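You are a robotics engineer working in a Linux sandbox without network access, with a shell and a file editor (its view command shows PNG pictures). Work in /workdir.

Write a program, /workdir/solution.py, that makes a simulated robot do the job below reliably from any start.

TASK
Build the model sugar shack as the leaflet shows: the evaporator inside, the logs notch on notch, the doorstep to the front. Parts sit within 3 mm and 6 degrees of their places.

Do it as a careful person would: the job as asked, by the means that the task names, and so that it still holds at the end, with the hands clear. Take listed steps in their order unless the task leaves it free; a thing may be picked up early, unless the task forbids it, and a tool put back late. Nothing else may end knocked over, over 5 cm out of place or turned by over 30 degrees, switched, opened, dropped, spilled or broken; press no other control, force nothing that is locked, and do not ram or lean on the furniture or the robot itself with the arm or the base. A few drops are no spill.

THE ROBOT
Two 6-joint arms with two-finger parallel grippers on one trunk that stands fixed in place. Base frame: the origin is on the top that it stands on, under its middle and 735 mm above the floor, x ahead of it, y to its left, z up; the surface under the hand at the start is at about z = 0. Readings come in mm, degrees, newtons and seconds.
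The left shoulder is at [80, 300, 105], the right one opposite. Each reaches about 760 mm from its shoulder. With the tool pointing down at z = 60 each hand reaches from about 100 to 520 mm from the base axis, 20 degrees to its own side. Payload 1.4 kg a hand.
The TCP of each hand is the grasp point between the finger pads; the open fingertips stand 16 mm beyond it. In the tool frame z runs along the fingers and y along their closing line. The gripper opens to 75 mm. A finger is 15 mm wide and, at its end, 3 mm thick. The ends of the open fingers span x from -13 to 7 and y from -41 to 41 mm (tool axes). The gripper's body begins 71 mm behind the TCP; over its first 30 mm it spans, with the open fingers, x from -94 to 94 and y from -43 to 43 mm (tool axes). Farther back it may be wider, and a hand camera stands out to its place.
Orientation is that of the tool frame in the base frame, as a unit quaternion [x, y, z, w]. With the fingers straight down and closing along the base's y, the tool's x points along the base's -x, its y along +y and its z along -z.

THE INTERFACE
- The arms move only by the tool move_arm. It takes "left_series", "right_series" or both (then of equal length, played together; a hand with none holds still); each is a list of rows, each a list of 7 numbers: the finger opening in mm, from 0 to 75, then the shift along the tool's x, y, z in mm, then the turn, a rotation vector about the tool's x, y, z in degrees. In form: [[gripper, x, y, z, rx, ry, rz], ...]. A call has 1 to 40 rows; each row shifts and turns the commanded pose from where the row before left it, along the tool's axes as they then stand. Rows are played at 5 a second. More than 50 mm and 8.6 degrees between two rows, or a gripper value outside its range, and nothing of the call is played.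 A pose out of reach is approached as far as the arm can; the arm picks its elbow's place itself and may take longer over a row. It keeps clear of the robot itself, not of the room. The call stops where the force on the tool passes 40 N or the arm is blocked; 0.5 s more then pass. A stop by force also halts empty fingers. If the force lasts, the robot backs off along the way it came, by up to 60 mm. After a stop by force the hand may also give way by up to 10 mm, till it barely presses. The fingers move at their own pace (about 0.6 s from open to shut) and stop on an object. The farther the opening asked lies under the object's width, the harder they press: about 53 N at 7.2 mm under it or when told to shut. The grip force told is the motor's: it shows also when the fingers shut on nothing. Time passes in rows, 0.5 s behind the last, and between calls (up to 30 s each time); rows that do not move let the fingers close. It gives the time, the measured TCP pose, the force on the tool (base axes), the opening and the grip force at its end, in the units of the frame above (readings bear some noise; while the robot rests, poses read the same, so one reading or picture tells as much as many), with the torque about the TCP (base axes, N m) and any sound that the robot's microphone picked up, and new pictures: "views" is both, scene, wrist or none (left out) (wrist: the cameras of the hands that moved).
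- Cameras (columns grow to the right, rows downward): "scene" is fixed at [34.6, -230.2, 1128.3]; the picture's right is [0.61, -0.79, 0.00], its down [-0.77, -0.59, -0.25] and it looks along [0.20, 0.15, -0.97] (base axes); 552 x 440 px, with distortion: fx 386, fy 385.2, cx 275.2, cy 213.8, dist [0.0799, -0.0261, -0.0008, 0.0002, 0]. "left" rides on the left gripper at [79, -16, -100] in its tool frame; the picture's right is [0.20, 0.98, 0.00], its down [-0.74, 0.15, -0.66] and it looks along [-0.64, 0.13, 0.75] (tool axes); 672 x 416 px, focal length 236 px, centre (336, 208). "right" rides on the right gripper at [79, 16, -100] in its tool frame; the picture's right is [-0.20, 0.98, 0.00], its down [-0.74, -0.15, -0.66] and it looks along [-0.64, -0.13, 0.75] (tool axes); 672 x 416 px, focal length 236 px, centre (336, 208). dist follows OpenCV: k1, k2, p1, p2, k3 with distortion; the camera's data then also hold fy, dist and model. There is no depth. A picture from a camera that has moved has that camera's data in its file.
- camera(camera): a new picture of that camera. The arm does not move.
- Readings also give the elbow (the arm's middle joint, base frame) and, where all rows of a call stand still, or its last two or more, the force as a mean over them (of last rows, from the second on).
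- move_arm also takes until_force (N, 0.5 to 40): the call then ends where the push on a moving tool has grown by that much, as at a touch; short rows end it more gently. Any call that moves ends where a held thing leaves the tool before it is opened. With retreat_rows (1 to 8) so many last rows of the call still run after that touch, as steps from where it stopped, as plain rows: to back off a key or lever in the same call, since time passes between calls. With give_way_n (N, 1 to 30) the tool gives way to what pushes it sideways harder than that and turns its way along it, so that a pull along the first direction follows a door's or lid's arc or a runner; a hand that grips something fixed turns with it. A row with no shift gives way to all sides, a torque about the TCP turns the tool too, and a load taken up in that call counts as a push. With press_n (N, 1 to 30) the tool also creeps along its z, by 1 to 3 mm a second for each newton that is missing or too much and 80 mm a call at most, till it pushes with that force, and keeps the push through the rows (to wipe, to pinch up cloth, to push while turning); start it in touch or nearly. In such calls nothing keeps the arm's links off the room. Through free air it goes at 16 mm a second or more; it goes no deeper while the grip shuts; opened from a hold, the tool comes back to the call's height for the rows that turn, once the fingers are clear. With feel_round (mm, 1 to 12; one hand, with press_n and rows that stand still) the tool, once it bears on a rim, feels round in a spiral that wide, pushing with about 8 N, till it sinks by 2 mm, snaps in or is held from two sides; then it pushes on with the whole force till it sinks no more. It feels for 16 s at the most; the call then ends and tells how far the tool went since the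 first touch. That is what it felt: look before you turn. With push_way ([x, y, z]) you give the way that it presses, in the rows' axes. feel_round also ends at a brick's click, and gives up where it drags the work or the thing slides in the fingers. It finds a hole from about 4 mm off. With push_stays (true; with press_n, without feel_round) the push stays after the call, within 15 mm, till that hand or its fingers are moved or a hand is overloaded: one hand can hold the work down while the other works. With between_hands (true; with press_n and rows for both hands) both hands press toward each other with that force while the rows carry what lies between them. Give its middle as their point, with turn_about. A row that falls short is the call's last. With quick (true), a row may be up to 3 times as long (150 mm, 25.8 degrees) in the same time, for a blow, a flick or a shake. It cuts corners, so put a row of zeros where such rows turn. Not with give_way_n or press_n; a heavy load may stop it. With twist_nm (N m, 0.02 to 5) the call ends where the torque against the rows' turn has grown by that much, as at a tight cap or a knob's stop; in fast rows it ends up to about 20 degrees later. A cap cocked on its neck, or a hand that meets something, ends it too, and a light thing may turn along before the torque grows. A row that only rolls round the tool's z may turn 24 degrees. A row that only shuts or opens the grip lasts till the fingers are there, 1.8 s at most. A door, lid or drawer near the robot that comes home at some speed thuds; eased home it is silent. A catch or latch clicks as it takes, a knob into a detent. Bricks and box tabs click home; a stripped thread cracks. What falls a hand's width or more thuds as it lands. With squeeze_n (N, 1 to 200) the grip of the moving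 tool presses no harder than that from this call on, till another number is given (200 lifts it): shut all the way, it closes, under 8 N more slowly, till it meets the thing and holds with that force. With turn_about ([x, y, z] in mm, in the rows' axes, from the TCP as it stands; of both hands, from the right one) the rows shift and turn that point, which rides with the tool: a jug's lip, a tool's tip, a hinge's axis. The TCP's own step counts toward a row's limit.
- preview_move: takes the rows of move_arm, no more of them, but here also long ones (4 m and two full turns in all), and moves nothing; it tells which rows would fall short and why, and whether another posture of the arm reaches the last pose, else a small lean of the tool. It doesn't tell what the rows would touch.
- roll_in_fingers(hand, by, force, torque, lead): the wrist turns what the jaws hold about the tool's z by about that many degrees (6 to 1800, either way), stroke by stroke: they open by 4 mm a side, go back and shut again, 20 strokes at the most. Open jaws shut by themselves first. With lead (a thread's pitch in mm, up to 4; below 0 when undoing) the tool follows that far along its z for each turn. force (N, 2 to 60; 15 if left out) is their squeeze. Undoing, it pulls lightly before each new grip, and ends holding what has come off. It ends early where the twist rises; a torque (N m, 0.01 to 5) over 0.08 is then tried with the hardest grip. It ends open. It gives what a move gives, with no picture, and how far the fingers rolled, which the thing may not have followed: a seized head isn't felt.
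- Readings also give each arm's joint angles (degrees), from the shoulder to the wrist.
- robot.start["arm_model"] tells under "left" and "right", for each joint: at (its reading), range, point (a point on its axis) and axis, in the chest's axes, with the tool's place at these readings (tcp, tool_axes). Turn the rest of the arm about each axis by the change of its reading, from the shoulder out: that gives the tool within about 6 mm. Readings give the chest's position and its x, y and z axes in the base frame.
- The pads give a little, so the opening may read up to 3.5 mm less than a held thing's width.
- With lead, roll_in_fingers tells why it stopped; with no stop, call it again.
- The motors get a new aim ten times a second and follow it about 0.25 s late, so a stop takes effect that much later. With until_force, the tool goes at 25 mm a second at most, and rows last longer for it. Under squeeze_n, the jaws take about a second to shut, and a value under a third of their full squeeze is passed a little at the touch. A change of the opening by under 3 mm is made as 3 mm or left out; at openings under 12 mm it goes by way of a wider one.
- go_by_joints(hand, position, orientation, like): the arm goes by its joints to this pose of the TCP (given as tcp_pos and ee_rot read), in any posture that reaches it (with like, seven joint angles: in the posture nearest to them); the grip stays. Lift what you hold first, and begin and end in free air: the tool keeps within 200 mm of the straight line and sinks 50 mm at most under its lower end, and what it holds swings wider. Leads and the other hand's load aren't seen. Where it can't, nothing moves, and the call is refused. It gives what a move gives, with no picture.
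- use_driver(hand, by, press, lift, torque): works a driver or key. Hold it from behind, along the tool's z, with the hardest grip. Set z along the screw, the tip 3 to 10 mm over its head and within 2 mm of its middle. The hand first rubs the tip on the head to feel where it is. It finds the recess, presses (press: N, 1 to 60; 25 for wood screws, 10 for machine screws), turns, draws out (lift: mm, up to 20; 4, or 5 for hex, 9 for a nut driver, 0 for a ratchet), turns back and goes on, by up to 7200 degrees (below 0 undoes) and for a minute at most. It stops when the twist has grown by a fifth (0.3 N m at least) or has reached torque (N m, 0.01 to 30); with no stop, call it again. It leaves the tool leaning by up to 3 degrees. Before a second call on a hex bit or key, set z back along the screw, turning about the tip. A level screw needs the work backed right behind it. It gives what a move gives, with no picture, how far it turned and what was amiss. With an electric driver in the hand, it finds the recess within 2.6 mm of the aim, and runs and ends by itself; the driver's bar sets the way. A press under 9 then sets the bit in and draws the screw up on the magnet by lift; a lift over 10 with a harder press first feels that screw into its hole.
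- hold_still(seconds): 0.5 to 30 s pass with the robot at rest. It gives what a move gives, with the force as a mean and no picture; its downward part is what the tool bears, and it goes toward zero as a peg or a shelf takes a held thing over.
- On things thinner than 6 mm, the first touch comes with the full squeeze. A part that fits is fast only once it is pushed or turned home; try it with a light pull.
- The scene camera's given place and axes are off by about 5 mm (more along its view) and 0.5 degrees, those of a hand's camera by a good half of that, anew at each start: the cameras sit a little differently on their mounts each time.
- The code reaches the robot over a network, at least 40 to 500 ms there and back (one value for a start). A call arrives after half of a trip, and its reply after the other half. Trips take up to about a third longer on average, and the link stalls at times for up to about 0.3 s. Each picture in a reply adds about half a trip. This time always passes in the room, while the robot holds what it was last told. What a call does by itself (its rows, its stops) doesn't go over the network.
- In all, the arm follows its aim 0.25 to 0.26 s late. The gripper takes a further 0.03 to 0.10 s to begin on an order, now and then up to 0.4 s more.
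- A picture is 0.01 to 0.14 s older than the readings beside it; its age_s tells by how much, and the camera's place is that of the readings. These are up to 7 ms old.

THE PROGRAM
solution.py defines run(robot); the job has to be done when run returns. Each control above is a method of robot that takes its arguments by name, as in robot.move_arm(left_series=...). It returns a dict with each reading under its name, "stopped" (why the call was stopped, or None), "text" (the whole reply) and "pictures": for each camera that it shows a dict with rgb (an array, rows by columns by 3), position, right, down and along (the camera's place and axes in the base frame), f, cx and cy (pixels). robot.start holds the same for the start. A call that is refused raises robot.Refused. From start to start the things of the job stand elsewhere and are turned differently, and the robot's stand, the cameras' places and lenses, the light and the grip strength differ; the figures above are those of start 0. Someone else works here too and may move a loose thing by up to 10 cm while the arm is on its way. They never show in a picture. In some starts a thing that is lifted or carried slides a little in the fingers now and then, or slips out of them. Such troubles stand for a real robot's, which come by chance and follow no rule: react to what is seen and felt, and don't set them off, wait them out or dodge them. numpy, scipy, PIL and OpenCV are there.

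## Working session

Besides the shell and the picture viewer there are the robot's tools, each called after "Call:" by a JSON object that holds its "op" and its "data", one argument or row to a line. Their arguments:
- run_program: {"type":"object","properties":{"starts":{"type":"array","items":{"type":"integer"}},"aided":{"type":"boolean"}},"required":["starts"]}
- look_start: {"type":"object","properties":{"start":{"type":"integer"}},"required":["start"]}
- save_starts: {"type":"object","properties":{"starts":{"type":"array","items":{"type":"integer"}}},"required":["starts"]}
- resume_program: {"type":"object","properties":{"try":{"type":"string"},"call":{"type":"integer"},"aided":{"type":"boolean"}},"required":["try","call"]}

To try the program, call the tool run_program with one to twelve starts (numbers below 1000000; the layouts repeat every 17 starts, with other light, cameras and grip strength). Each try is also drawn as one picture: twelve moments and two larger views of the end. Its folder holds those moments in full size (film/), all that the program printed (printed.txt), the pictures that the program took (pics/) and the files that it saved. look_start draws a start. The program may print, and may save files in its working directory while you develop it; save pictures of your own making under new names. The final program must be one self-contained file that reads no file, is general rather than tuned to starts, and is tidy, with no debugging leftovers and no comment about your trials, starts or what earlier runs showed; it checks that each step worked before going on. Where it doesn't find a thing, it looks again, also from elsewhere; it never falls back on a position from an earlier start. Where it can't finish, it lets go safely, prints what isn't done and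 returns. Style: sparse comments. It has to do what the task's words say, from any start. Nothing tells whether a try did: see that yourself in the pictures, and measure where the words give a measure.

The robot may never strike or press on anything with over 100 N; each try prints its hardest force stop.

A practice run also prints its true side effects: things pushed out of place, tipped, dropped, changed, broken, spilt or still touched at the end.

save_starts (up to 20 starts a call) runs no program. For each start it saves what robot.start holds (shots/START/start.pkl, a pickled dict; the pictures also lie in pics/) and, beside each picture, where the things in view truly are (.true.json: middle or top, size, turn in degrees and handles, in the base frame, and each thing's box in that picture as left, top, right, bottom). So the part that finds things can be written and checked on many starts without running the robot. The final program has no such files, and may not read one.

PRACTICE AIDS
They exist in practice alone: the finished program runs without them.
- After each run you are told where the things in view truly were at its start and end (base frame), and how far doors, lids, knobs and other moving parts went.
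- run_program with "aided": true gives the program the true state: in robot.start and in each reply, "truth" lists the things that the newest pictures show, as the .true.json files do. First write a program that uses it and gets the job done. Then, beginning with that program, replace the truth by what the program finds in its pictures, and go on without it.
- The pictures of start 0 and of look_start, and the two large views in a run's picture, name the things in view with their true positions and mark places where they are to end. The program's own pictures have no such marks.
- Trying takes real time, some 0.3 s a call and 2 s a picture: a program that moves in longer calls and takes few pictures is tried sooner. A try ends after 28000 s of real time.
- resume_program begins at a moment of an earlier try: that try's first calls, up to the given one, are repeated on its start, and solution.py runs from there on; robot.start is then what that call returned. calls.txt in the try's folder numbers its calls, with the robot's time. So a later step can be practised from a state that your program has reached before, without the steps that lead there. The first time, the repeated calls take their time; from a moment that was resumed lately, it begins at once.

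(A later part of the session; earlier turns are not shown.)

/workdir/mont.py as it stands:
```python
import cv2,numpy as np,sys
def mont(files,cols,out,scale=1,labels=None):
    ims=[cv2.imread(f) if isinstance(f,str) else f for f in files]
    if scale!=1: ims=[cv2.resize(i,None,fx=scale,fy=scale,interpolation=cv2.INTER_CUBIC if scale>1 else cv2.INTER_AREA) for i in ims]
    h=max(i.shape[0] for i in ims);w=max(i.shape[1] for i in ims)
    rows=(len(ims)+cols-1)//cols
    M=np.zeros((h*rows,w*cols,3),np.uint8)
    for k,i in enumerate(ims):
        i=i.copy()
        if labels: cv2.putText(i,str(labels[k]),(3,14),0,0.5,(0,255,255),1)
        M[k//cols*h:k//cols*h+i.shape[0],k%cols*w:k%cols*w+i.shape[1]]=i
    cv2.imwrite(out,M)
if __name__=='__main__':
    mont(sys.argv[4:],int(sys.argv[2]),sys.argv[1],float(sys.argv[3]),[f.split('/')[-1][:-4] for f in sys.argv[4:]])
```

View /workdir/view/a.png

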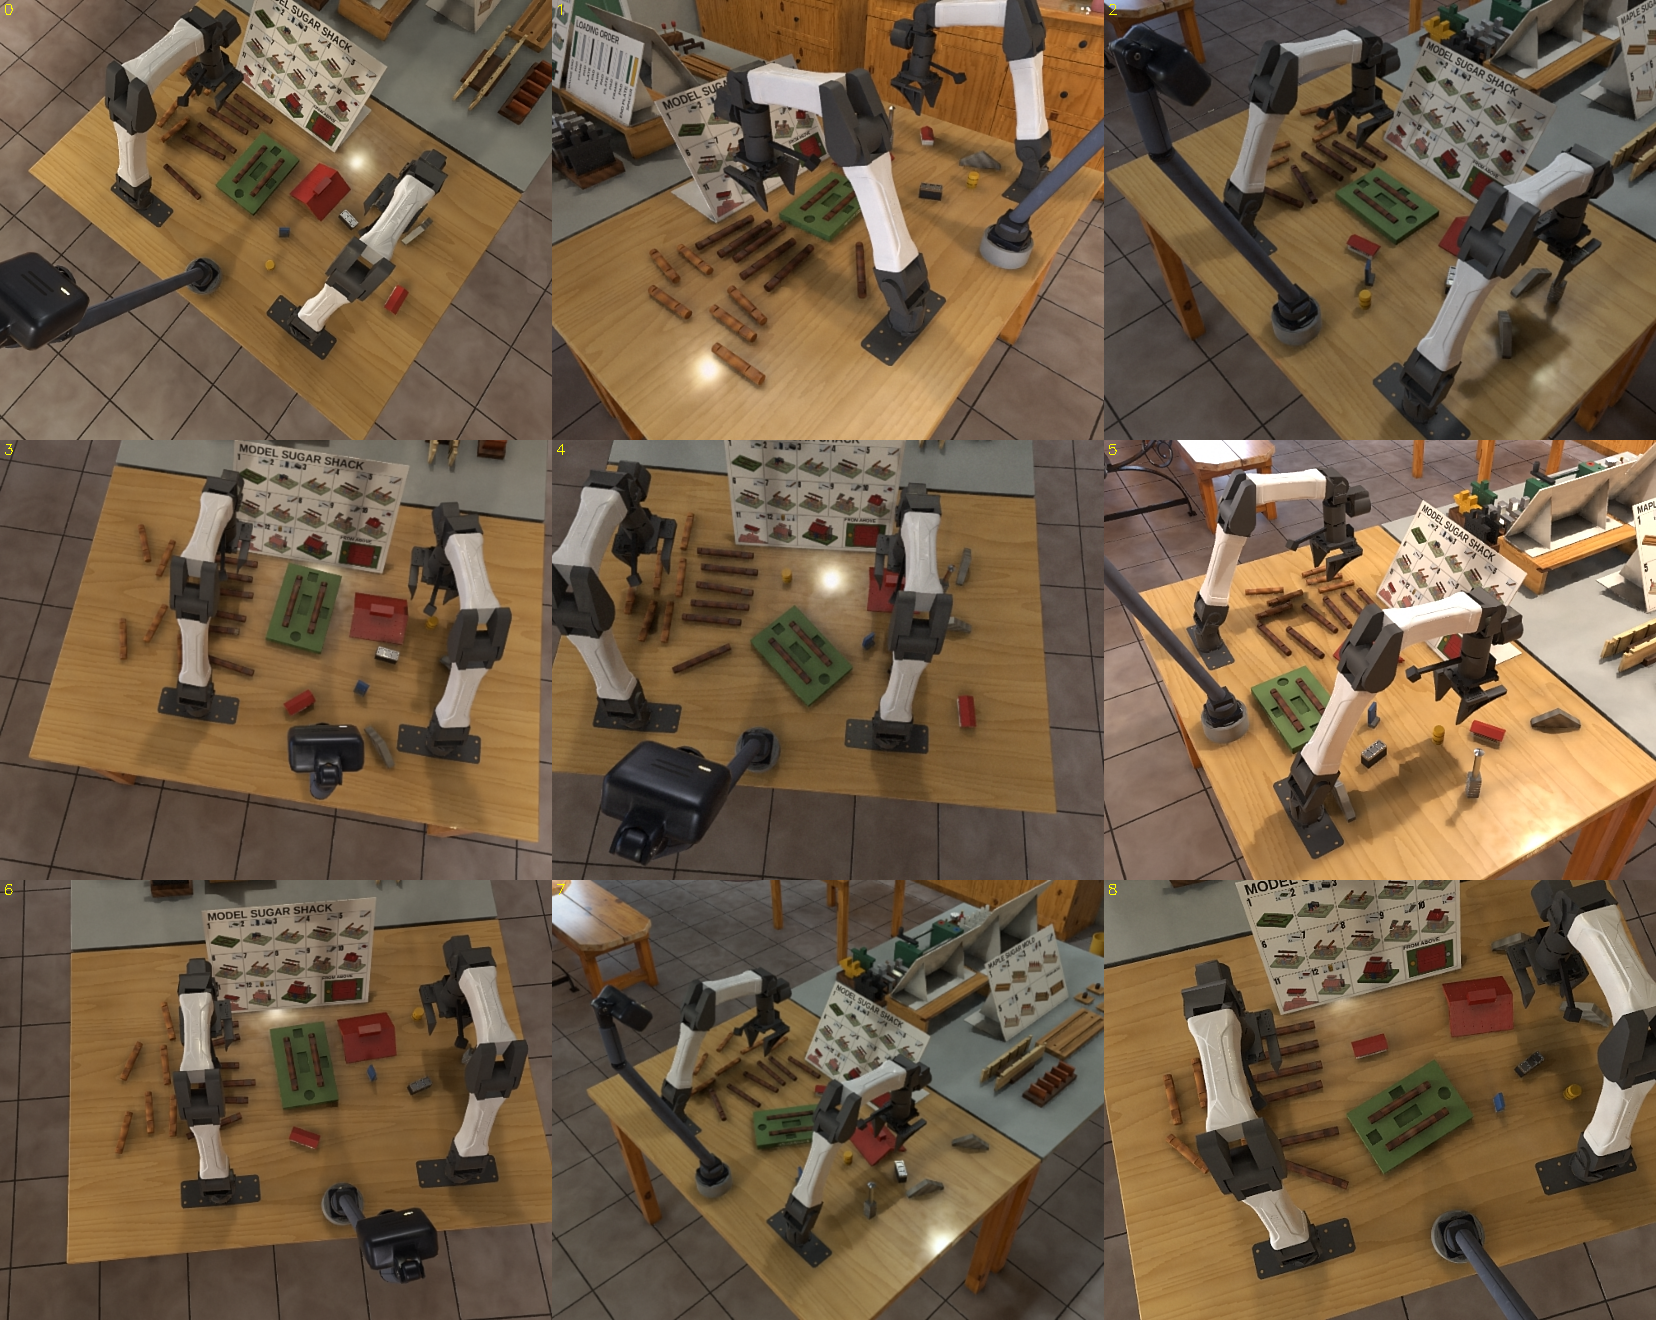

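View /workdir/view/b.png

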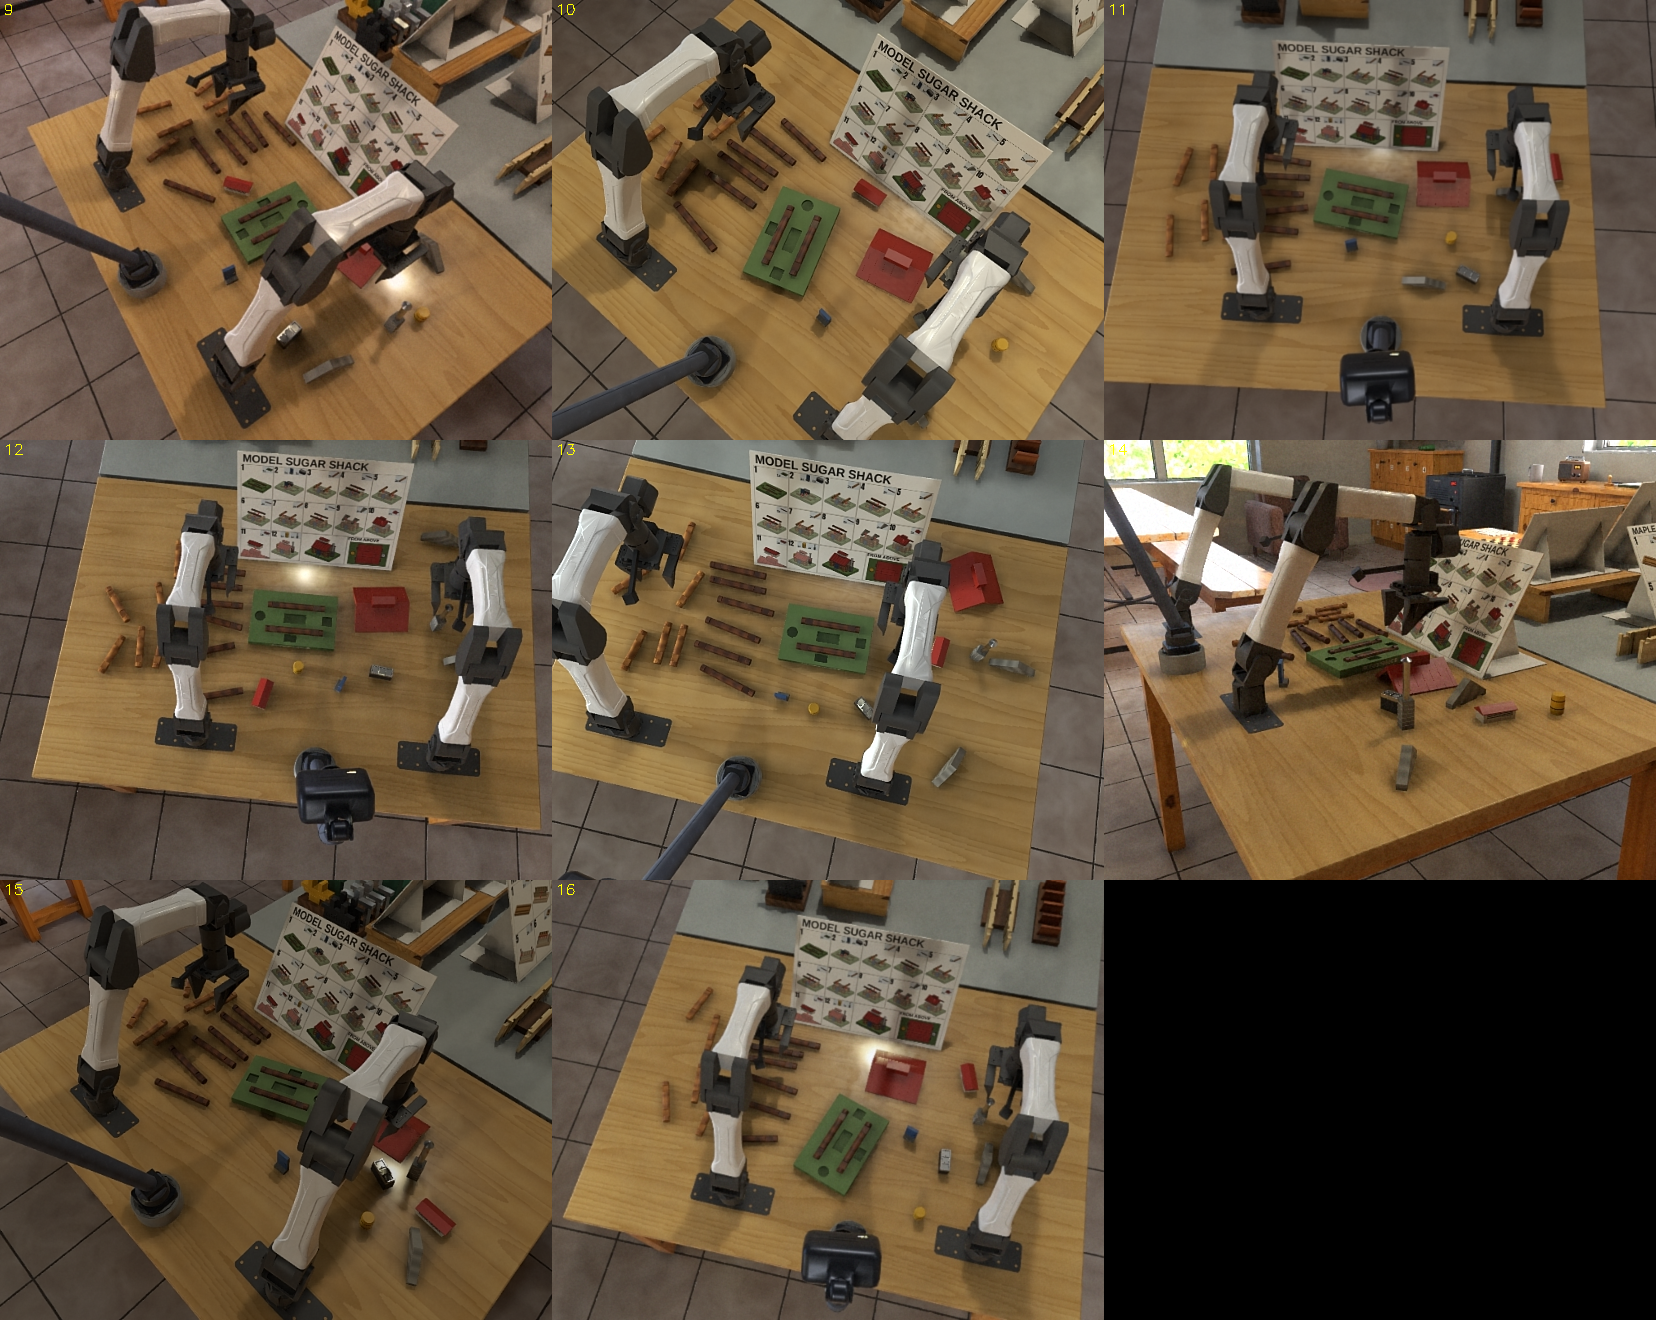

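```bash
cd /workdir; python3 -c "
import json
for i in range(17):
    T={}
    for c in ['scene','left','right']:
        for t in json.load(open(f'shots/{i}/pics/000_{c}.true.json'))['things']:
            T[(t['name'],tuple(t['centre']))]=t
    print('---',i)
    for k,t in sorted(T.items()):
        print('  ',t['name'],t['centre'],t['size'],t['yaw'],{a:b for a,b in t.items() if a not in ('name','centre','size','yaw','tilt','box','foot_top_z')})
" | cut -c1-100 | awk '{printf "%s%s", $0, ($1=="---"?"\n":"\n")}' | sed 's/\.0//g; s/{}//' | grep -v "log" ; python3 -c "
import json
for i in range(17):
    T={}
    for c in ['scene','left','right']:
        for t in json.load(open(f'shots/{i}/pics/000_{c}.true.json'))['things']:
            T[(t['name'],tuple(t['centre']))]=t
    print(i,' '.join('%s(%d,%d,%d)'%(t['name'][0],t['centre'][0],t['centre'][1],t['yaw']) for k,t in sorted(T.items()) if 'log' in k[0]))
"
```

```text
--- 0
   gable [484, -405, 24] [18, 110, 49] 77 
   gable [489, -298, 24] [18, 110, 49] -165 
   model base [340, 75, 15] [224, 148, 31] -1 
   red roof [410, -110, 33] [138, 128, 66] -5 
--- 1
   gable [200, -298, 24] [18, 110, 49] 118 
   gable [620, -255, 24] [18, 110, 49] -7 
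   model base [396, 126, 15] [224, 148, 31] -84 
   red roof [464, -102, 33] [138, 128, 66] -87 
--- 2
   gable [301, -305, 24] [18, 110, 49] 134 
   gable [449, -260, 24] [18, 110, 49] 83 
   model base [379, 136, 15] [224, 148, 31] 90 
   red roof [452, -103, 33] [138, 128, 66] 97 
--- 3
   gable [27, -157, 24] [18, 110, 49] 129 
   gable [249, -335, 24] [18, 110, 49] -37 
   model base [363, 77, 15] [224, 148, 31] -7 
   red roof [367, -120, 33] [138, 128, 66] -90 
--- 4
   gable [357, -449, 24] [18, 110, 49] -4 
   gable [533, -485, 24] [18, 110, 49] 78 
   model base [245, -76, 15] [224, 148, 31] 46 
   red roof [449, -303, 33] [138, 128, 66] -89 
--- 5
   gable [132, -308, 24] [18, 110, 49] 177 
   gable [654, -373, 24] [18, 110, 49] -122 
   model base [165, -37, 15] [224, 148, 31] -88 
   red roof [395, 40, 33] [138, 128, 66] -79 
--- 6
   gable [524, -382, 24] [18, 110, 49] -69 
   model base [375, 58, 15] [224, 148, 31] 4 
   red roof [441, -120, 33] [138, 128, 66] -86 
   white cupola [176, 75, 15] [74, 36, 30] 65 
--- 7
   gable [422, -433, 24] [18, 110, 49] 65 
   gable [657, -413, 24] [18, 110, 49] 38 
   model base [304, 21, 15] [224, 148, 31] -33 
   red roof [454, -214, 33] [138, 128, 66] -103 
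--- 8
   gable [376, -417, 24] [18, 110, 49] -39 
   gable [576, -327, 24] [18, 110, 49] 166 
   model base [260, 20, 15] [224, 148, 31] 107 
   red roof [460, -197, 33] [138, 128, 66] -98 
--- 9
   gable [232, -404, 24] [18, 110, 49] 78 
   gable [603, -323, 24] [18, 110, 49] 165 
   model base [335, -40, 15] [224, 148, 31] 176 
   red roof [455, -225, 33] [138, 128, 66] -79 
--- 10
   gable [203, -367, 24] [18, 110, 49] -14 
   gable [564, -385, 24] [18, 110, 49] -177 
   model base [312, 46, 15] [224, 148, 31] -162 
   red roof [418, -170, 33] [138, 128, 66] 103 
--- 11
   gable [142, -101, 24] [18, 110, 49] -5 
   gable [394, -341, 24] [18, 110, 49] 176 
   model base [345, 69, 15] [224, 148, 31] -99 
   red roof [414, -143, 33] [138, 128, 66] -88 
--- 12
   gable [321, -364, 24] [18, 110, 49] 13 
   gable [660, -297, 24] [18, 110, 49] -7 
   model base [384, 86, 15] [224, 148, 31] -90 
   red roof [441, -140, 33] [138, 128, 66] -84 
--- 13
   gable [137, -479, 24] [18, 110, 49] -118 
   gable [412, -590, 24] [18, 110, 49] 177 
   model base [380, -122, 15] [224, 148, 31] -87 
   red roof [615, -461, 33] [138, 128, 66] 23 
--- 14
   gable [204, -652, 24] [18, 110, 49] -41 
   gable [455, -478, 24] [18, 110, 49] 105 
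   model base [382, -163, 15] [224, 148, 31] 7 
   red roof [418, -346, 33] [138, 128, 66] 175 
--- 15
   gable [284, -437, 24] [18, 110, 49] -59 
   gable [352, -188, 24] [18, 110, 49] 70 
   model base [394, 14, 15] [224, 148, 31] 113 
   red roof [494, -230, 33] [138, 128, 66] -87 
--- 16
   gable [268, -291, 24] [18, 110, 49] -96 
   gable [335, -414, 24] [18, 110, 49] 95 
   model base [240, 65, 15] [224, 148, 31] -19 
   red roof [457, -36, 33] [138, 128, 66] -93 
0 l(177,240,-96) l(304,263,99) l(353,251,-91) l(419,262,-85) l(461,248,-90) l(503,225,-90) s(268,489,1) s(295,372,-8) s(327,424,5) s(468,413,1) s(504,378,0) s(511,493,8)
1 l(203,253,-50) l(319,348,-84) l(372,359,-91) l(425,336,-89) l(461,348,-90) l(512,364,-95) s(225,568,6) s(297,520,3) s(310,476,-6) s(429,567,5) s(491,465,-2) s(522,518,-8)
2 l(198,348,-72) l(274,339,-106) l(353,364,-86) l(404,366,-87) l(449,346,-84) l(501,349,-88) s(251,457,-6) s(293,514,-13) s(325,593,13) s(460,465,0) s(501,518,11) s(510,579,-18)
3 l(176,252,-100) l(266,309,-88) l(310,299,-93) l(375,291,-89) l(424,301,-92) l(469,295,-91) s(183,370,14) s(202,527,15) s(258,454,-14) s(398,404,1) s(448,469,-8) s(483,536,23)
4 l(215,170,-60) l(321,163,-91) l(363,148,-90) l(411,143,-95) l(467,138,-92) l(515,156,-91) s(302,322,-6) s(304,273,2) s(373,379,2) s(432,261,4) s(448,322,4) s(572,269,-1)
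5 l(212,228,-82) l(277,174,-78) l(357,249,-80) l(412,248,-90) l(469,244,-88) l(516,237,-91) s(261,343,4) s(275,445,-23) s(313,384,3) s(455,414,-10) s(461,466,1) s(468,361,-6)
6 l(229,306,-72) l(297,287,-95) l(341,265,-92) l(395,305,-94) l(458,296,-78) l(510,298,-90) s(232,538,-15) s(266,410,-3) s(280,471,2) s(408,426,4) s(427,515,-25) s(534,414,11)
7 l(194,260,-109) l(283,237,-84) l(366,251,-81) l(422,263,-93) l(467,255,-94) l(526,209,-87) s(204,368,4) s(271,471,-146) s(334,393,6) s(409,515,-153) s(469,423,1) s(536,373,8)
8 l(197,246,-125) l(275,248,-93) l(378,256,-90) l(424,246,-92) l(472,241,-91) l(518,238,-93) s(265,412,-1) s(308,482,35) s(328,364,179) s(430,492,1) s(450,429,-1) s(458,375,6)
9 l(202,163,-58) l(298,250,-89) l(374,236,-89) l(423,258,-88) l(469,258,-96) l(531,218,-89) s(210,334,17) s(259,499,169) s(274,387,-1) s(441,420,7) s(446,496,18) s(458,373,5)
10 l(192,242,-99) l(312,245,-86) l(367,256,-88) l(407,261,-87) l(463,248,-90) l(526,198,-96) s(263,354,8) s(272,411,18) s(274,492,-5) s(435,374,-4) s(464,424,-5) s(475,470,3)
11 l(160,313,-78) l(263,303,-93) l(314,282,-80) l(362,298,-90) l(410,285,-90) l(459,286,-96) s(232,554,8) s(277,471,9) s(284,415,3) s(423,548,-12) s(435,469,5) s(461,427,-3)
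12 l(162,269,-75) l(278,303,-73) l(364,293,-101) l(412,298,-90) l(463,306,-90) l(509,303,-92) s(245,543,-21) s(272,475,5) s(274,423,-4) s(383,553,37) s(402,441,17) s(530,414,5)
13 l(218,95,-104) l(285,126,-97) l(348,118,-99) l(418,103,-93) l(470,138,-91) l(510,148,-90) s(241,345,-9) s(276,280,2) s(278,239,2) s(420,411,-39) s(430,255,-17) s(558,306,-4)
14 l(201,-17,-63) l(299,25,-98) l(352,59,-84) l(408,22,-100) l(462,57,-95) l(512,27,-88) s(195,101,17) s(330,172,3) s(363,301,-3) s(453,214,4) s(472,169,-1) s(505,270,8)
15 l(214,194,-72) l(280,254,-94) l(356,240,-86) l(403,237,-92) l(464,255,-90) l(504,252,-94) s(282,413,6) s(301,498,31) s(320,374,1) s(460,413,-6) s(483,495,41) s(492,367,-3)
16 l(202,300,-77) l(291,285,-97) l(363,284,-98) l(424,302,-89) l(460,293,-89) l(498,255,-91) s(238,419,-6) s(255,533,20) s(323,469,7) s(439,417,-9) s(475,475,2) s(555,536,-18)
```

```bash
cd /workdir; cat > geo.py <<'E'
import numpy as np, json, pickle, cv2
from scipy.spatial.transform import Rotation as Rot
def load(i): return pickle.load(open(f'shots/{i}/start.pkl','rb'))
def ray(p,u,v):
    K=np.array([[p['f'],0,p['cx']],[0,p.get('fy',p['f']),p['cy']],[0,0,1]])
    n=cv2.undistortPoints(np.array([[[u,v]]],float),K,np.array(p.get('dist',[0,0,0,0,0]),float))[0,0]
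    return n[0]*np.array(p['right'])+n[1]*np.array(p['down'])+np.array(p['along'])
def hit(p,u,v,z=0):
    d=ray(p,u,v);o=np.array(p['position']);return o+d*(z-o[2])/d[2]
E
python3 -c "
from geo import *
from mont import *
for i in [0,10,13]:
    p=load(i)['pictures']['scene']
    cv2.imwrite(f'view/s{i}.png',cv2.resize(p['rgb'][:,:,::-1],None,fx=3,fy=3,interpolation=cv2.INTER_CUBIC))
for i in range(17):
    s=load(i); print(i,[(c,s['pictures'][c]['f'],s['pictures'][c]['rgb'].shape,s['pictures'][c].get('dist')) for c in ('left','right')], s['left_tcp_pos'],s['right_tcp_pos'], s['chest position'])
"
```

```text
0 [('left', 236.1, (416, 672, 3), None), ('right', 236.1, (416, 672, 3), None)] [396.7, 296.0, 126.9] [397.2, -295.4, 125.5] [0.1, -0.0, 105.1]
1 [('left', 236.1, (416, 672, 3), None), ('right', 236.1, (416, 672, 3), None)] [397.1, 295.3, 127.2] [393.2, -295.0, 127.2] [0.1, -0.1, 105.0]
2 [('left', 236.1, (416, 672, 3), None), ('right', 236.1, (416, 672, 3), None)] [396.7, 296.0, 125.3] [396.9, -295.6, 124.3] [-0.0, -0.2, 105.0]
3 [('left', 236.1, (416, 672, 3), None), ('right', 236.1, (416, 672, 3), None)] [396.7, 295.7, 112.1] [387.4, -220.9, 124.0] [0.1, -0.1, 104.9]
4 [('left', 236.1, (416, 672, 3), None), ('right', 236.1, (416, 672, 3), None)] [396.0, 295.5, 121.0] [396.4, -295.6, 124.2] [-0.1, -0.0, 105.0]
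5 [('left', 236.1, (416, 672, 3), None), ('right', 236.1, (416, 672, 3), None)] [396.6, 295.7, 130.0] [398.1, -296.2, 124.1] [-0.1, 0.1, 104.9]
6 [('left', 236.1, (416, 672, 3), None), ('right', 236.1, (416, 672, 3), None)] [397.5, 295.2, 127.4] [398.9, -296.1, 124.6] [0.0, 0.1, 105.1]
7 [('left', 236.1, (416, 672, 3), None), ('right', 236.1, (416, 672, 3), None)] [398.2, 295.4, 114.6] [396.5, -296.0, 124.4] [-0.1, -0.1, 105.0]
8 [('left', 236.1, (416, 672, 3), None), ('right', 236.1, (416, 672, 3), None)] [396.6, 295.8, 127.6] [397.5, -295.5, 124.4] [0.1, 0.2, 104.9]
9 [('left', 236.1, (416, 672, 3), None), ('right', 236.1, (416, 672, 3), None)] [398.9, 295.6, 117.3] [398.2, -296.0, 123.7] [-0.2, -0.1, 105.1]
10 [('left', 236.1, (416, 672, 3), None), ('right', 236.1, (416, 672, 3), None)] [396.0, 295.3, 134.5] [396.1, -295.6, 127.2] [0.1, -0.1, 105.0]
11 [('left', 236.1, (416, 672, 3), None), ('right', 236.1, (416, 672, 3), None)] [397.1, 296.2, 126.4] [396.9, -295.5, 124.7] [-0.0, -0.1, 104.9]
12 [('left', 236.1, (416, 672, 3), None), ('right', 236.1, (416, 672, 3), None)] [396.0, 295.4, 121.1] [397.7, -295.8, 124.3] [0.1, 0.0, 105.1]
13 [('left', 236.1, (416, 672, 3), None), ('right', 236.1, (416, 672, 3), None)] [396.6, 295.6, 127.5] [397.4, -295.4, 124.7] [0.1, 0.1, 104.9]
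14 [('left', 236.1, (416, 672, 3), None), ('right', 236.1, (416, 672, 3), None)] [396.1, 295.2, 121.2] [397.7, -295.7, 124.4] [-0.1, -0.1, 105.0]
15 [('left', 236.1, (416, 672, 3), None), ('right', 236.1, (416, 672, 3), None)] [396.4, 295.5, 127.3] [387.3, -221.7, 124.4] [-0.0, 0.0, 105.1]
16 [('left', 236.1, (416, 672, 3), None), ('right', 236.1, (416, 672, 3), None)] [397.3, 295.9, 129.0] [397.3, -296.2, 129.9] [0.1, -0.1, 105.0]
```

View /workdir/view/s10.png

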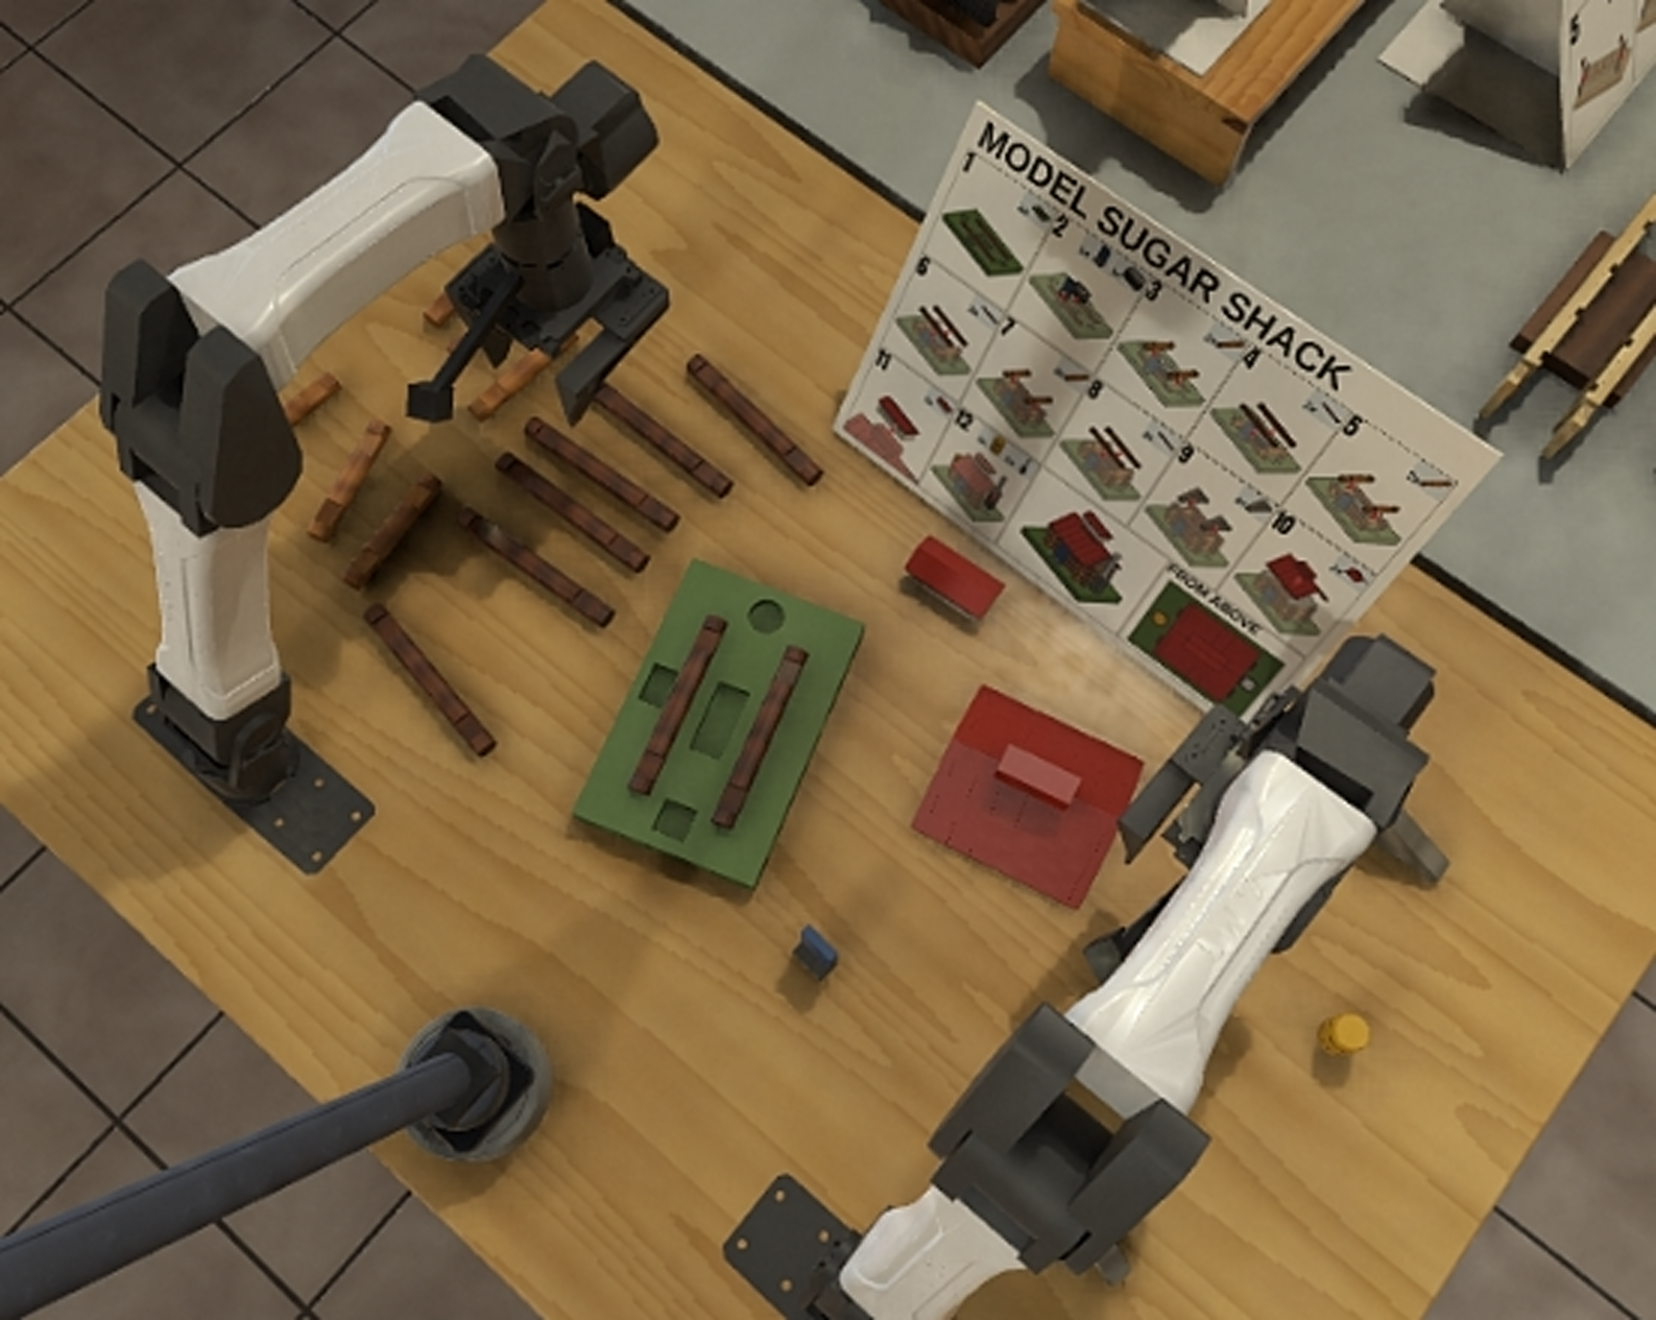

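```bash
cd /workdir; cat > kin.py <<'E'
import numpy as np
from scipy.spatial.transform import Rotation as Rot
class Kin:
    def __init__(s,m,chest):
        k=[0,1,3,4,5,6]
        s.at=np.array(m['at'])[k]; s.rng=np.array(m['range'])[k]
        s.pt=np.array(m['point'])[k]+chest; s.ax=np.array(m['axis'])[k]
        s.ax/=np.linalg.norm(s.ax,axis=1)[:,None]
        s.tcp=np.array(m['tcp'])+chest; s.R=np.array(m['tool_axes']).T
        u,_,v=np.linalg.svd(s.R); s.R=u@v
    def fk(s,q,full=False):
        R=np.eye(3);t=np.zeros(3);P=[];A=[]
        for i in range(6):
            P.append(R@s.pt[i]+t);A.append(R@s.ax[i])
            r=Rot.from_rotvec(s.ax[i]*np.radians(q[i]-s.at[i])).as_matrix()
            t=R@(s.pt[i]-r@s.pt[i])+t;R=R@r
        if full: return R@s.tcp+t,R@s.R,np.array(P),np.array(A)
        return R@s.tcp+t,R@s.R
    def ik(s,p,R,q=None):
        q=s.at.copy() if q is None else np.array(q,float)
        for _ in range(60):
            c,C,P,A=s.fk(q,True)
            e=np.r_[p-c,200*Rot.from_matrix(R@C.T).as_rotvec()]
            if np.abs(e).max()<.05:break
            J=np.vstack([np.cross(A,c-P).T,200*A.T])
            d=np.degrees(np.linalg.solve(J.T@J+25*np.eye(6),J.T@e))
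            q=q+d*min(1,25/np.abs(d).max())
        return q,np.abs(e).max()
def down(yaw,pitch=0):
    return Rot.from_euler('z',yaw,degrees=True).as_matrix()@Rot.from_euler('y',-pitch,degrees=True).as_matrix()@np.diag([-1.,1,-1])
E
python3 -c "
from geo import *
from kin import *
s=load(10);p=s['pictures']['scene']
for uv in [(835,430),(1270,725)]: print(hit(p,uv[0]/3,uv[1]/3,0))
for z in (200,230,260):
  for uv in [(978,102),(1502,455)]: print(hit(p,uv[0]/3,uv[1]/3,z))
k=Kin(s['arm_model']['left'],np.array(s['chest position']))
for z in (10,60,100,140,180,220,260):
    print('z',z,end=': ')
    for r in range(60,720,40):
        q,e=k.ik(np.array([60+r,300,z]),down(0))
        ok=e<.1 and (q>=k.rng[:,0]).all() and (q<=k.rng[:,1]).all()
        print('%d:%s'%(r,('%d'%q[3])+('' if ok else '!') if e<.1 else 'x'),end=' ')
    print()
for z in (10,100):
  for r in (60,100,150,200,300,600): print(z,r,k.ik(np.array([60+r,300,z]),down(0))[0].round())
"

```

```text
[570.98099904 156.10767057   0.        ]
[ 589.83623347 -268.50239217    0.        ]
[766.59752034 182.32542722 200.        ]
[ 761.76684034 -270.23399847  200.        ]
[745.18015872 169.15212834 230.        ]
[ 740.50628503 -268.71698921  230.        ]
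[723.7627971  155.97882947 260.        ]
[ 719.24572973 -267.19997995  260.        ]
z 10: 60:61 100:54 140:50 180:48 220:48 260:49 300:52 340:56 380:61 420:68 460:80 500:x 540:x 580:x 620:x 660:x 700:x 
z 60: 60:74 100:67 140:63 180:61 220:60 260:61 300:63 340:66 380:71 420:79 460:x 500:x 540:x 580:x 620:x 660:x 700:x 
z 100: 60:83 100:77 140:73 180:70 220:69 260:70 300:71 340:75 380:80 420:90! 460:x 500:x 540:x 580:x 620:x 660:x 700:x 
z 140: 60:91! 100:85 140:82 180:79 220:78 260:79 300:81 340:84 380:91! 420:x 460:x 500:x 540:x 580:x 620:x 660:x 700:x 
z 180: 60:98! 100:94! 140:90! 180:88! 220:87 260:88! 300:90! 340:95! 380:106! 420:x 460:x 500:x 540:x 580:x 620:x 660:x 700:x 
z 220: 60:106! 100:102! 140:99! 180:97! 220:97! 260:98! 300:101! 340:110! 380:x 420:x 460:x 500:x 540:x 580:x 620:x 660:x 700:x 
z 260: 60:114! 100:111! 140:108! 180:107! 220:108! 260:110! 300:118! 340:x 380:x 420:x 460:x 500:x 540:x 580:x 620:x 660:x 700:x 
10 60 [ -0. -37. 156.  61.  90.  -0.]
10 100 [ -0. -25. 150.  54.  90.  -0.]
10 150 [ -0. -11. 142.  49.  90.  -0.]
10 200 [ -0.   0. 132.  48.  90.  -0.]
10 300 [ -0.  21. 107.  52.  90.  -0.]
10 600 [-0. 73. 22. 84. 90. -0.]
100 60 [ -0. -39. 136.  83.  90.  -0.]
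100 100 [ -0. -29. 132.  77.  90.  -0.]
100 150 [ -0. -17. 125.  72.  90.  -0.]
100 200 [ -0.  -6. 116.  70.  90.  -0.]
100 300 [-0. 16. 92. 72. 90. -0.]
100 600 [-0. 65. 22. 91. 90. -0.]
```

```bash
cd /workdir; cat > solution.py <<'E'
import os, sys, time, pickle
import numpy as np
from scipy.spatial.transform import Rotation as Rot

def down(yaw,pitch=0):
    return Rot.from_euler('z',yaw,degrees=True).as_matrix()@Rot.from_euler('y',-pitch,degrees=True).as_matrix()@np.diag([-1.,1,-1])

class Arm:
    def __init__(s,robot,side):
        s.r=robot;s.side=side;s.last=robot.start
        s.p,s.R=s.read();s.g=75
    def read(s):
        return np.array(s.last[s.side+'_tcp_pos']),Rot.from_quat(s.last[s.side+'_ee_rot']).as_matrix()
    def go(s,p,R,views='none',step=30,hold=1,**kw):
        p=np.array(p,float)
        rv=Rot.from_matrix(s.R.T@R).as_rotvec()
        n=int(max(1,np.ceil(np.linalg.norm(p-s.p)/step),np.ceil(np.degrees(np.linalg.norm(rv))/7)))
        rows=[];C=s.R
        for i in range(n):
            rows.append([s.g,*(C.T@(p-s.p)/n),*np.degrees(rv/n)]);C=C@Rot.from_rotvec(rv/n).as_matrix()
        rows+=[[s.g,0,0,0,0,0,0]]*hold
        s.p,s.R=p,R
        s.last=s.r.move_arm(**{s.side+'_series':[[float(x) for x in r] for r in rows]},views=views,**kw)
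        a,A=s.read()
        print(s.side,s.last['time_s'],p.round(1),'err',(a-p).round(1),np.degrees(Rot.from_matrix(A@R.T).as_rotvec()).round(1),'F',s.last[s.side+'_force'],s.last['stopped'],s.last[s.side+'_joint angles'])
        return s.last

def run(robot):
    print(os.getcwd(),os.listdir('.'),os.path.exists('/workdir/kin.py'),os.cpu_count(),[m for m in dir(robot) if m[0]!='_'])
    L=Arm(robot,'left');R=Arm(robot,'right')
    for i in range(3): L.go(L.p,L.R)
    print(L.last['text'])
    L.go([400,296,200],down(0,35))
    for y in (120,30):
        for z in (270,190,110):
            x=580+z*.54-60
            L.go([x,y,z+20],down(-7,45),'wrist')
    L.go([450,30,200],down(-7,45))
    L.go([400,296,200],down(0,35))
    R.go([400,-296,200],down(0,35))
    for y in (-220,-130,-50):
        for z in (270,190,110):
            x=580+z*.54-60
            R.go([x,y,z+20],down(7,45),'wrist')
    R.go([450,-100,200],down(7,45))
    print(R.last['text'])
    for p,yaw,pit in [([380,-40,130],30,10),([340,0,110],30,0),([300,-150,110],0,0),([430,-170,140],0,15),([260,-280,130],0,0),([380,-300,140],0,10),([400,-420,130],0,10),([530,-380,130],0,30)]:
        R.go(p,down(yaw,pit),'both')
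E
```

```text
(no output)
```

Call:
{"op": "run_program", "data": {
  "starts": [10],
  "aided": true
}}

```text
start 10: the program ran to its end; ended at 55 s after 31 calls; force stops 0; side effects: none; picture: runs/003_start10/film.png
truly, at the start (base frame, mm): model base middle [312.0, 46.0, 15.0], turned -162.0 degrees; short log middle [263.0, 354.0, 9.0], turned 8.0 degrees; short log middle [435.0, 374.0, 9.0], turned -4.0 degrees; long log middle [192.0, 242.0, 9.0], turned -99.0 degrees; long log middle [312.0, 245.0, 9.0], turned -86.0 degrees; short log middle [272.0, 411.0, 9.0], turned 18.0 degrees; short log middle [464.0, 424.0, 9.0], turned -5.0 degrees; long log middle [367.0, 256.0, 9.0], turned -88.0 degrees; long log middle [407.0, 261.0, 9.0], turned -87.0 degrees; short log middle [274.0, 492.0, 9.0], turned -5.0 degrees; short log middle [475.0, 470.0, 9.0], turned 3.0 degrees; long log middle [463.0, 248.0, 9.0], turned -90.0 degrees; long log middle [526.0, 198.0, 9.0], turned -96.0 degrees; gable middle [564.0, -385.0, 24.0], turned -177.0 degrees; gable middle [203.0, -367.0, 24.0], turned -14.0 degrees; red roof middle [418.0, -170.0, 33.0], turned 103.0 degrees
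truly, at the end (base frame, mm): model base middle [312.0, 46.0, 15.0], turned -162.0 degrees; short log middle [263.0, 354.0, 9.0], turned 8.0 degrees; short log middle [435.0, 374.0, 9.0], turned -4.0 degrees; long log middle [192.0, 242.0, 9.0], turned -99.0 degrees; long log middle [312.0, 245.0, 9.0], turned -86.0 degrees; short log middle [272.0, 411.0, 9.0], turned 18.0 degrees; short log middle [464.0, 424.0, 9.0], turned -5.0 degrees; long log middle [367.0, 256.0, 9.0], turned -88.0 degrees; long log middle [407.0, 261.0, 9.0], turned -87.0 degrees; short log middle [274.0, 492.0, 9.0], turned -5.0 degrees; short log middle [475.0, 470.0, 9.0], turned 3.0 degrees; long log middle [463.0, 248.0, 9.0], turned -90.0 degrees; long log middle [526.0, 198.0, 9.0], turned -96.0 degrees; gable middle [564.0, -385.0, 24.0], turned -177.0 degrees; gable middle [203.0, -367.0, 24.0], turned -14.0 degrees; red roof middle [418.0, -170.0, 33.0], turned 103.0 degrees
5, 0.0, 107.4, 21.4, 100.8, 12.5]
right 35.0 [665.8 -50.  290. ] err [-109.1  -46.6  -67.6] [-0.4  3.7 -2. ] F [-3.2, -2.2, -1.7] None [25.1, 48.3, 0.0, 18.0, 74.3, 103.3, 15.4]
right 36.6 [622.6 -50.  210. ] err [-116.1  -44.8  -76.5] [-1.1  4.9 -2.1] F [2.9, 1.3, -0.8] None [28.2, 23.8, 0.0, 79.6, 39.1, 105.2, 17.9]
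right 38.2 [579.4 -50.  130. ] err [-115.8  -43.   -65. ] [-0.7  4.2 -2.2] F [4.5, 2.7, 0.5] None [31.5, 17.8, 0.0, 104.1, 20.6, 107.3, 20.6]
right 40.3 [ 450. -100.  200.] err [-111.1  -32.6  -51.9] [ 0.   2.9 -2.1] F [2.9, 1.8, 1.0] None [38.5, -13.2, 0.0, 117.4, 38.7, 111.5, 26.5]
time_s: 40.3
left_tcp_pos: [268.8, 364.0, 160.4]
left_ee_rot: [-0.024, 0.963, 0.01, 0.269]
left_force: [-1.1, -1.9, -1.5]
left_wrist_torque: [0.01, -0.01, 0.04]
left_opening: 75.0
left_grasp_force: 0.0
left_joint angles: [-20.6, -29.9, 0.0, 121.0, 59.0, 81.3, -15.5]
left_elbow: [-45.0, 261.0, 334.1]
right_tcp_pos: [338.9, -132.6, 148.1]
right_ee_rot: [-0.039, 0.932, 0.018, 0.359]
right_force: [2.9, 1.8, 1.0]
right_wrist_torque: [0.05, -0.06, 0.06]
right_opening: 75.0
right_grasp_force: 0.1
right_joint angles: [38.5, -13.2, 0.0, 117.4, 38.7, 111.5, 26.5]
right_elbow: [28.0, -325.0, 362.0]
right joints allow a turn about the tool's z of: [90.0, -150.0]
chest position: [0.1, -0.1, 105.0]
chest axes: [[1.0, 0.0, 0.0], [0.0, 1.0, 0.0], [0.0, 0.0, 1.0]]
right 42.2 [380. -40. 130.] err [-116.7  -35.   -50.4] [-0.2  2.8 -3.1] F [-3.7, -4.8, -1.7] None [45.9, 9.6, 0.0, 103.6, 59.3, 91.3, 19.1]
right 43.5 [340.   0. 110.] err [-115.4  -34.3  -48.6] [-0.1  2.7 -2.2] F [-2.6, -5.0, -1.5] None [53.6, 20.2, 0.0, 95.7, 65.7, 87.9, 25.8]
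right 45.6 [ 300. -150.  110.] err [-117.6  -25.2  -46.9] [ 0.   3.1 -1.8] F [2.5, 1.3, 1.1] None [35.1, -10.2, 0.0, 128.7, 64.0, 88.1, 36.9]
right 47.5 [ 430. -170.  140.] err [-126.8  -32.2  -54.8] [-0.2  3.9 -2.3] F [-4.0, -1.6, -2.5] None [21.1, -2.2, 0.0, 114.8, 57.1, 94.5, 23.0]
right 49.6 [ 260. -280.  130.] err [-100.2  -12.5  -41. ] [-0.5  0.5 -2.4] F [1.4, 1.3, 0.8] None [2.8, -28.5, 0.0, 134.1, 74.9, 90.5, 5.1]
right 51.5 [ 380. -300.  140.] err [-109.2  -16.1  -46.5] [-0.6  2.3 -2.5] F [-4.4, 2.2, -2.7] None [-3.8, -10.5, 0.0, 120.4, 62.4, 90.4, -1.3]
right 53.3 [ 400. -420.  130.] err [-113.7  -17.1  -45.5] [-0.2  2.2 -2.4] F [-3.0, 2.6, -1.5] None [-28.9, 1.1, 0.0, 111.9, 59.9, 86.8, -26.3]
right 55.2 [ 530. -380.  130.] err [-113.1  -24.1  -47.9] [-0.5  2.2 -2.4] F [-2.2, 0.9, 0.0] None [-17.6, 7.3, 0.0, 108.2, 37.5, 83.4, -13.8]
```

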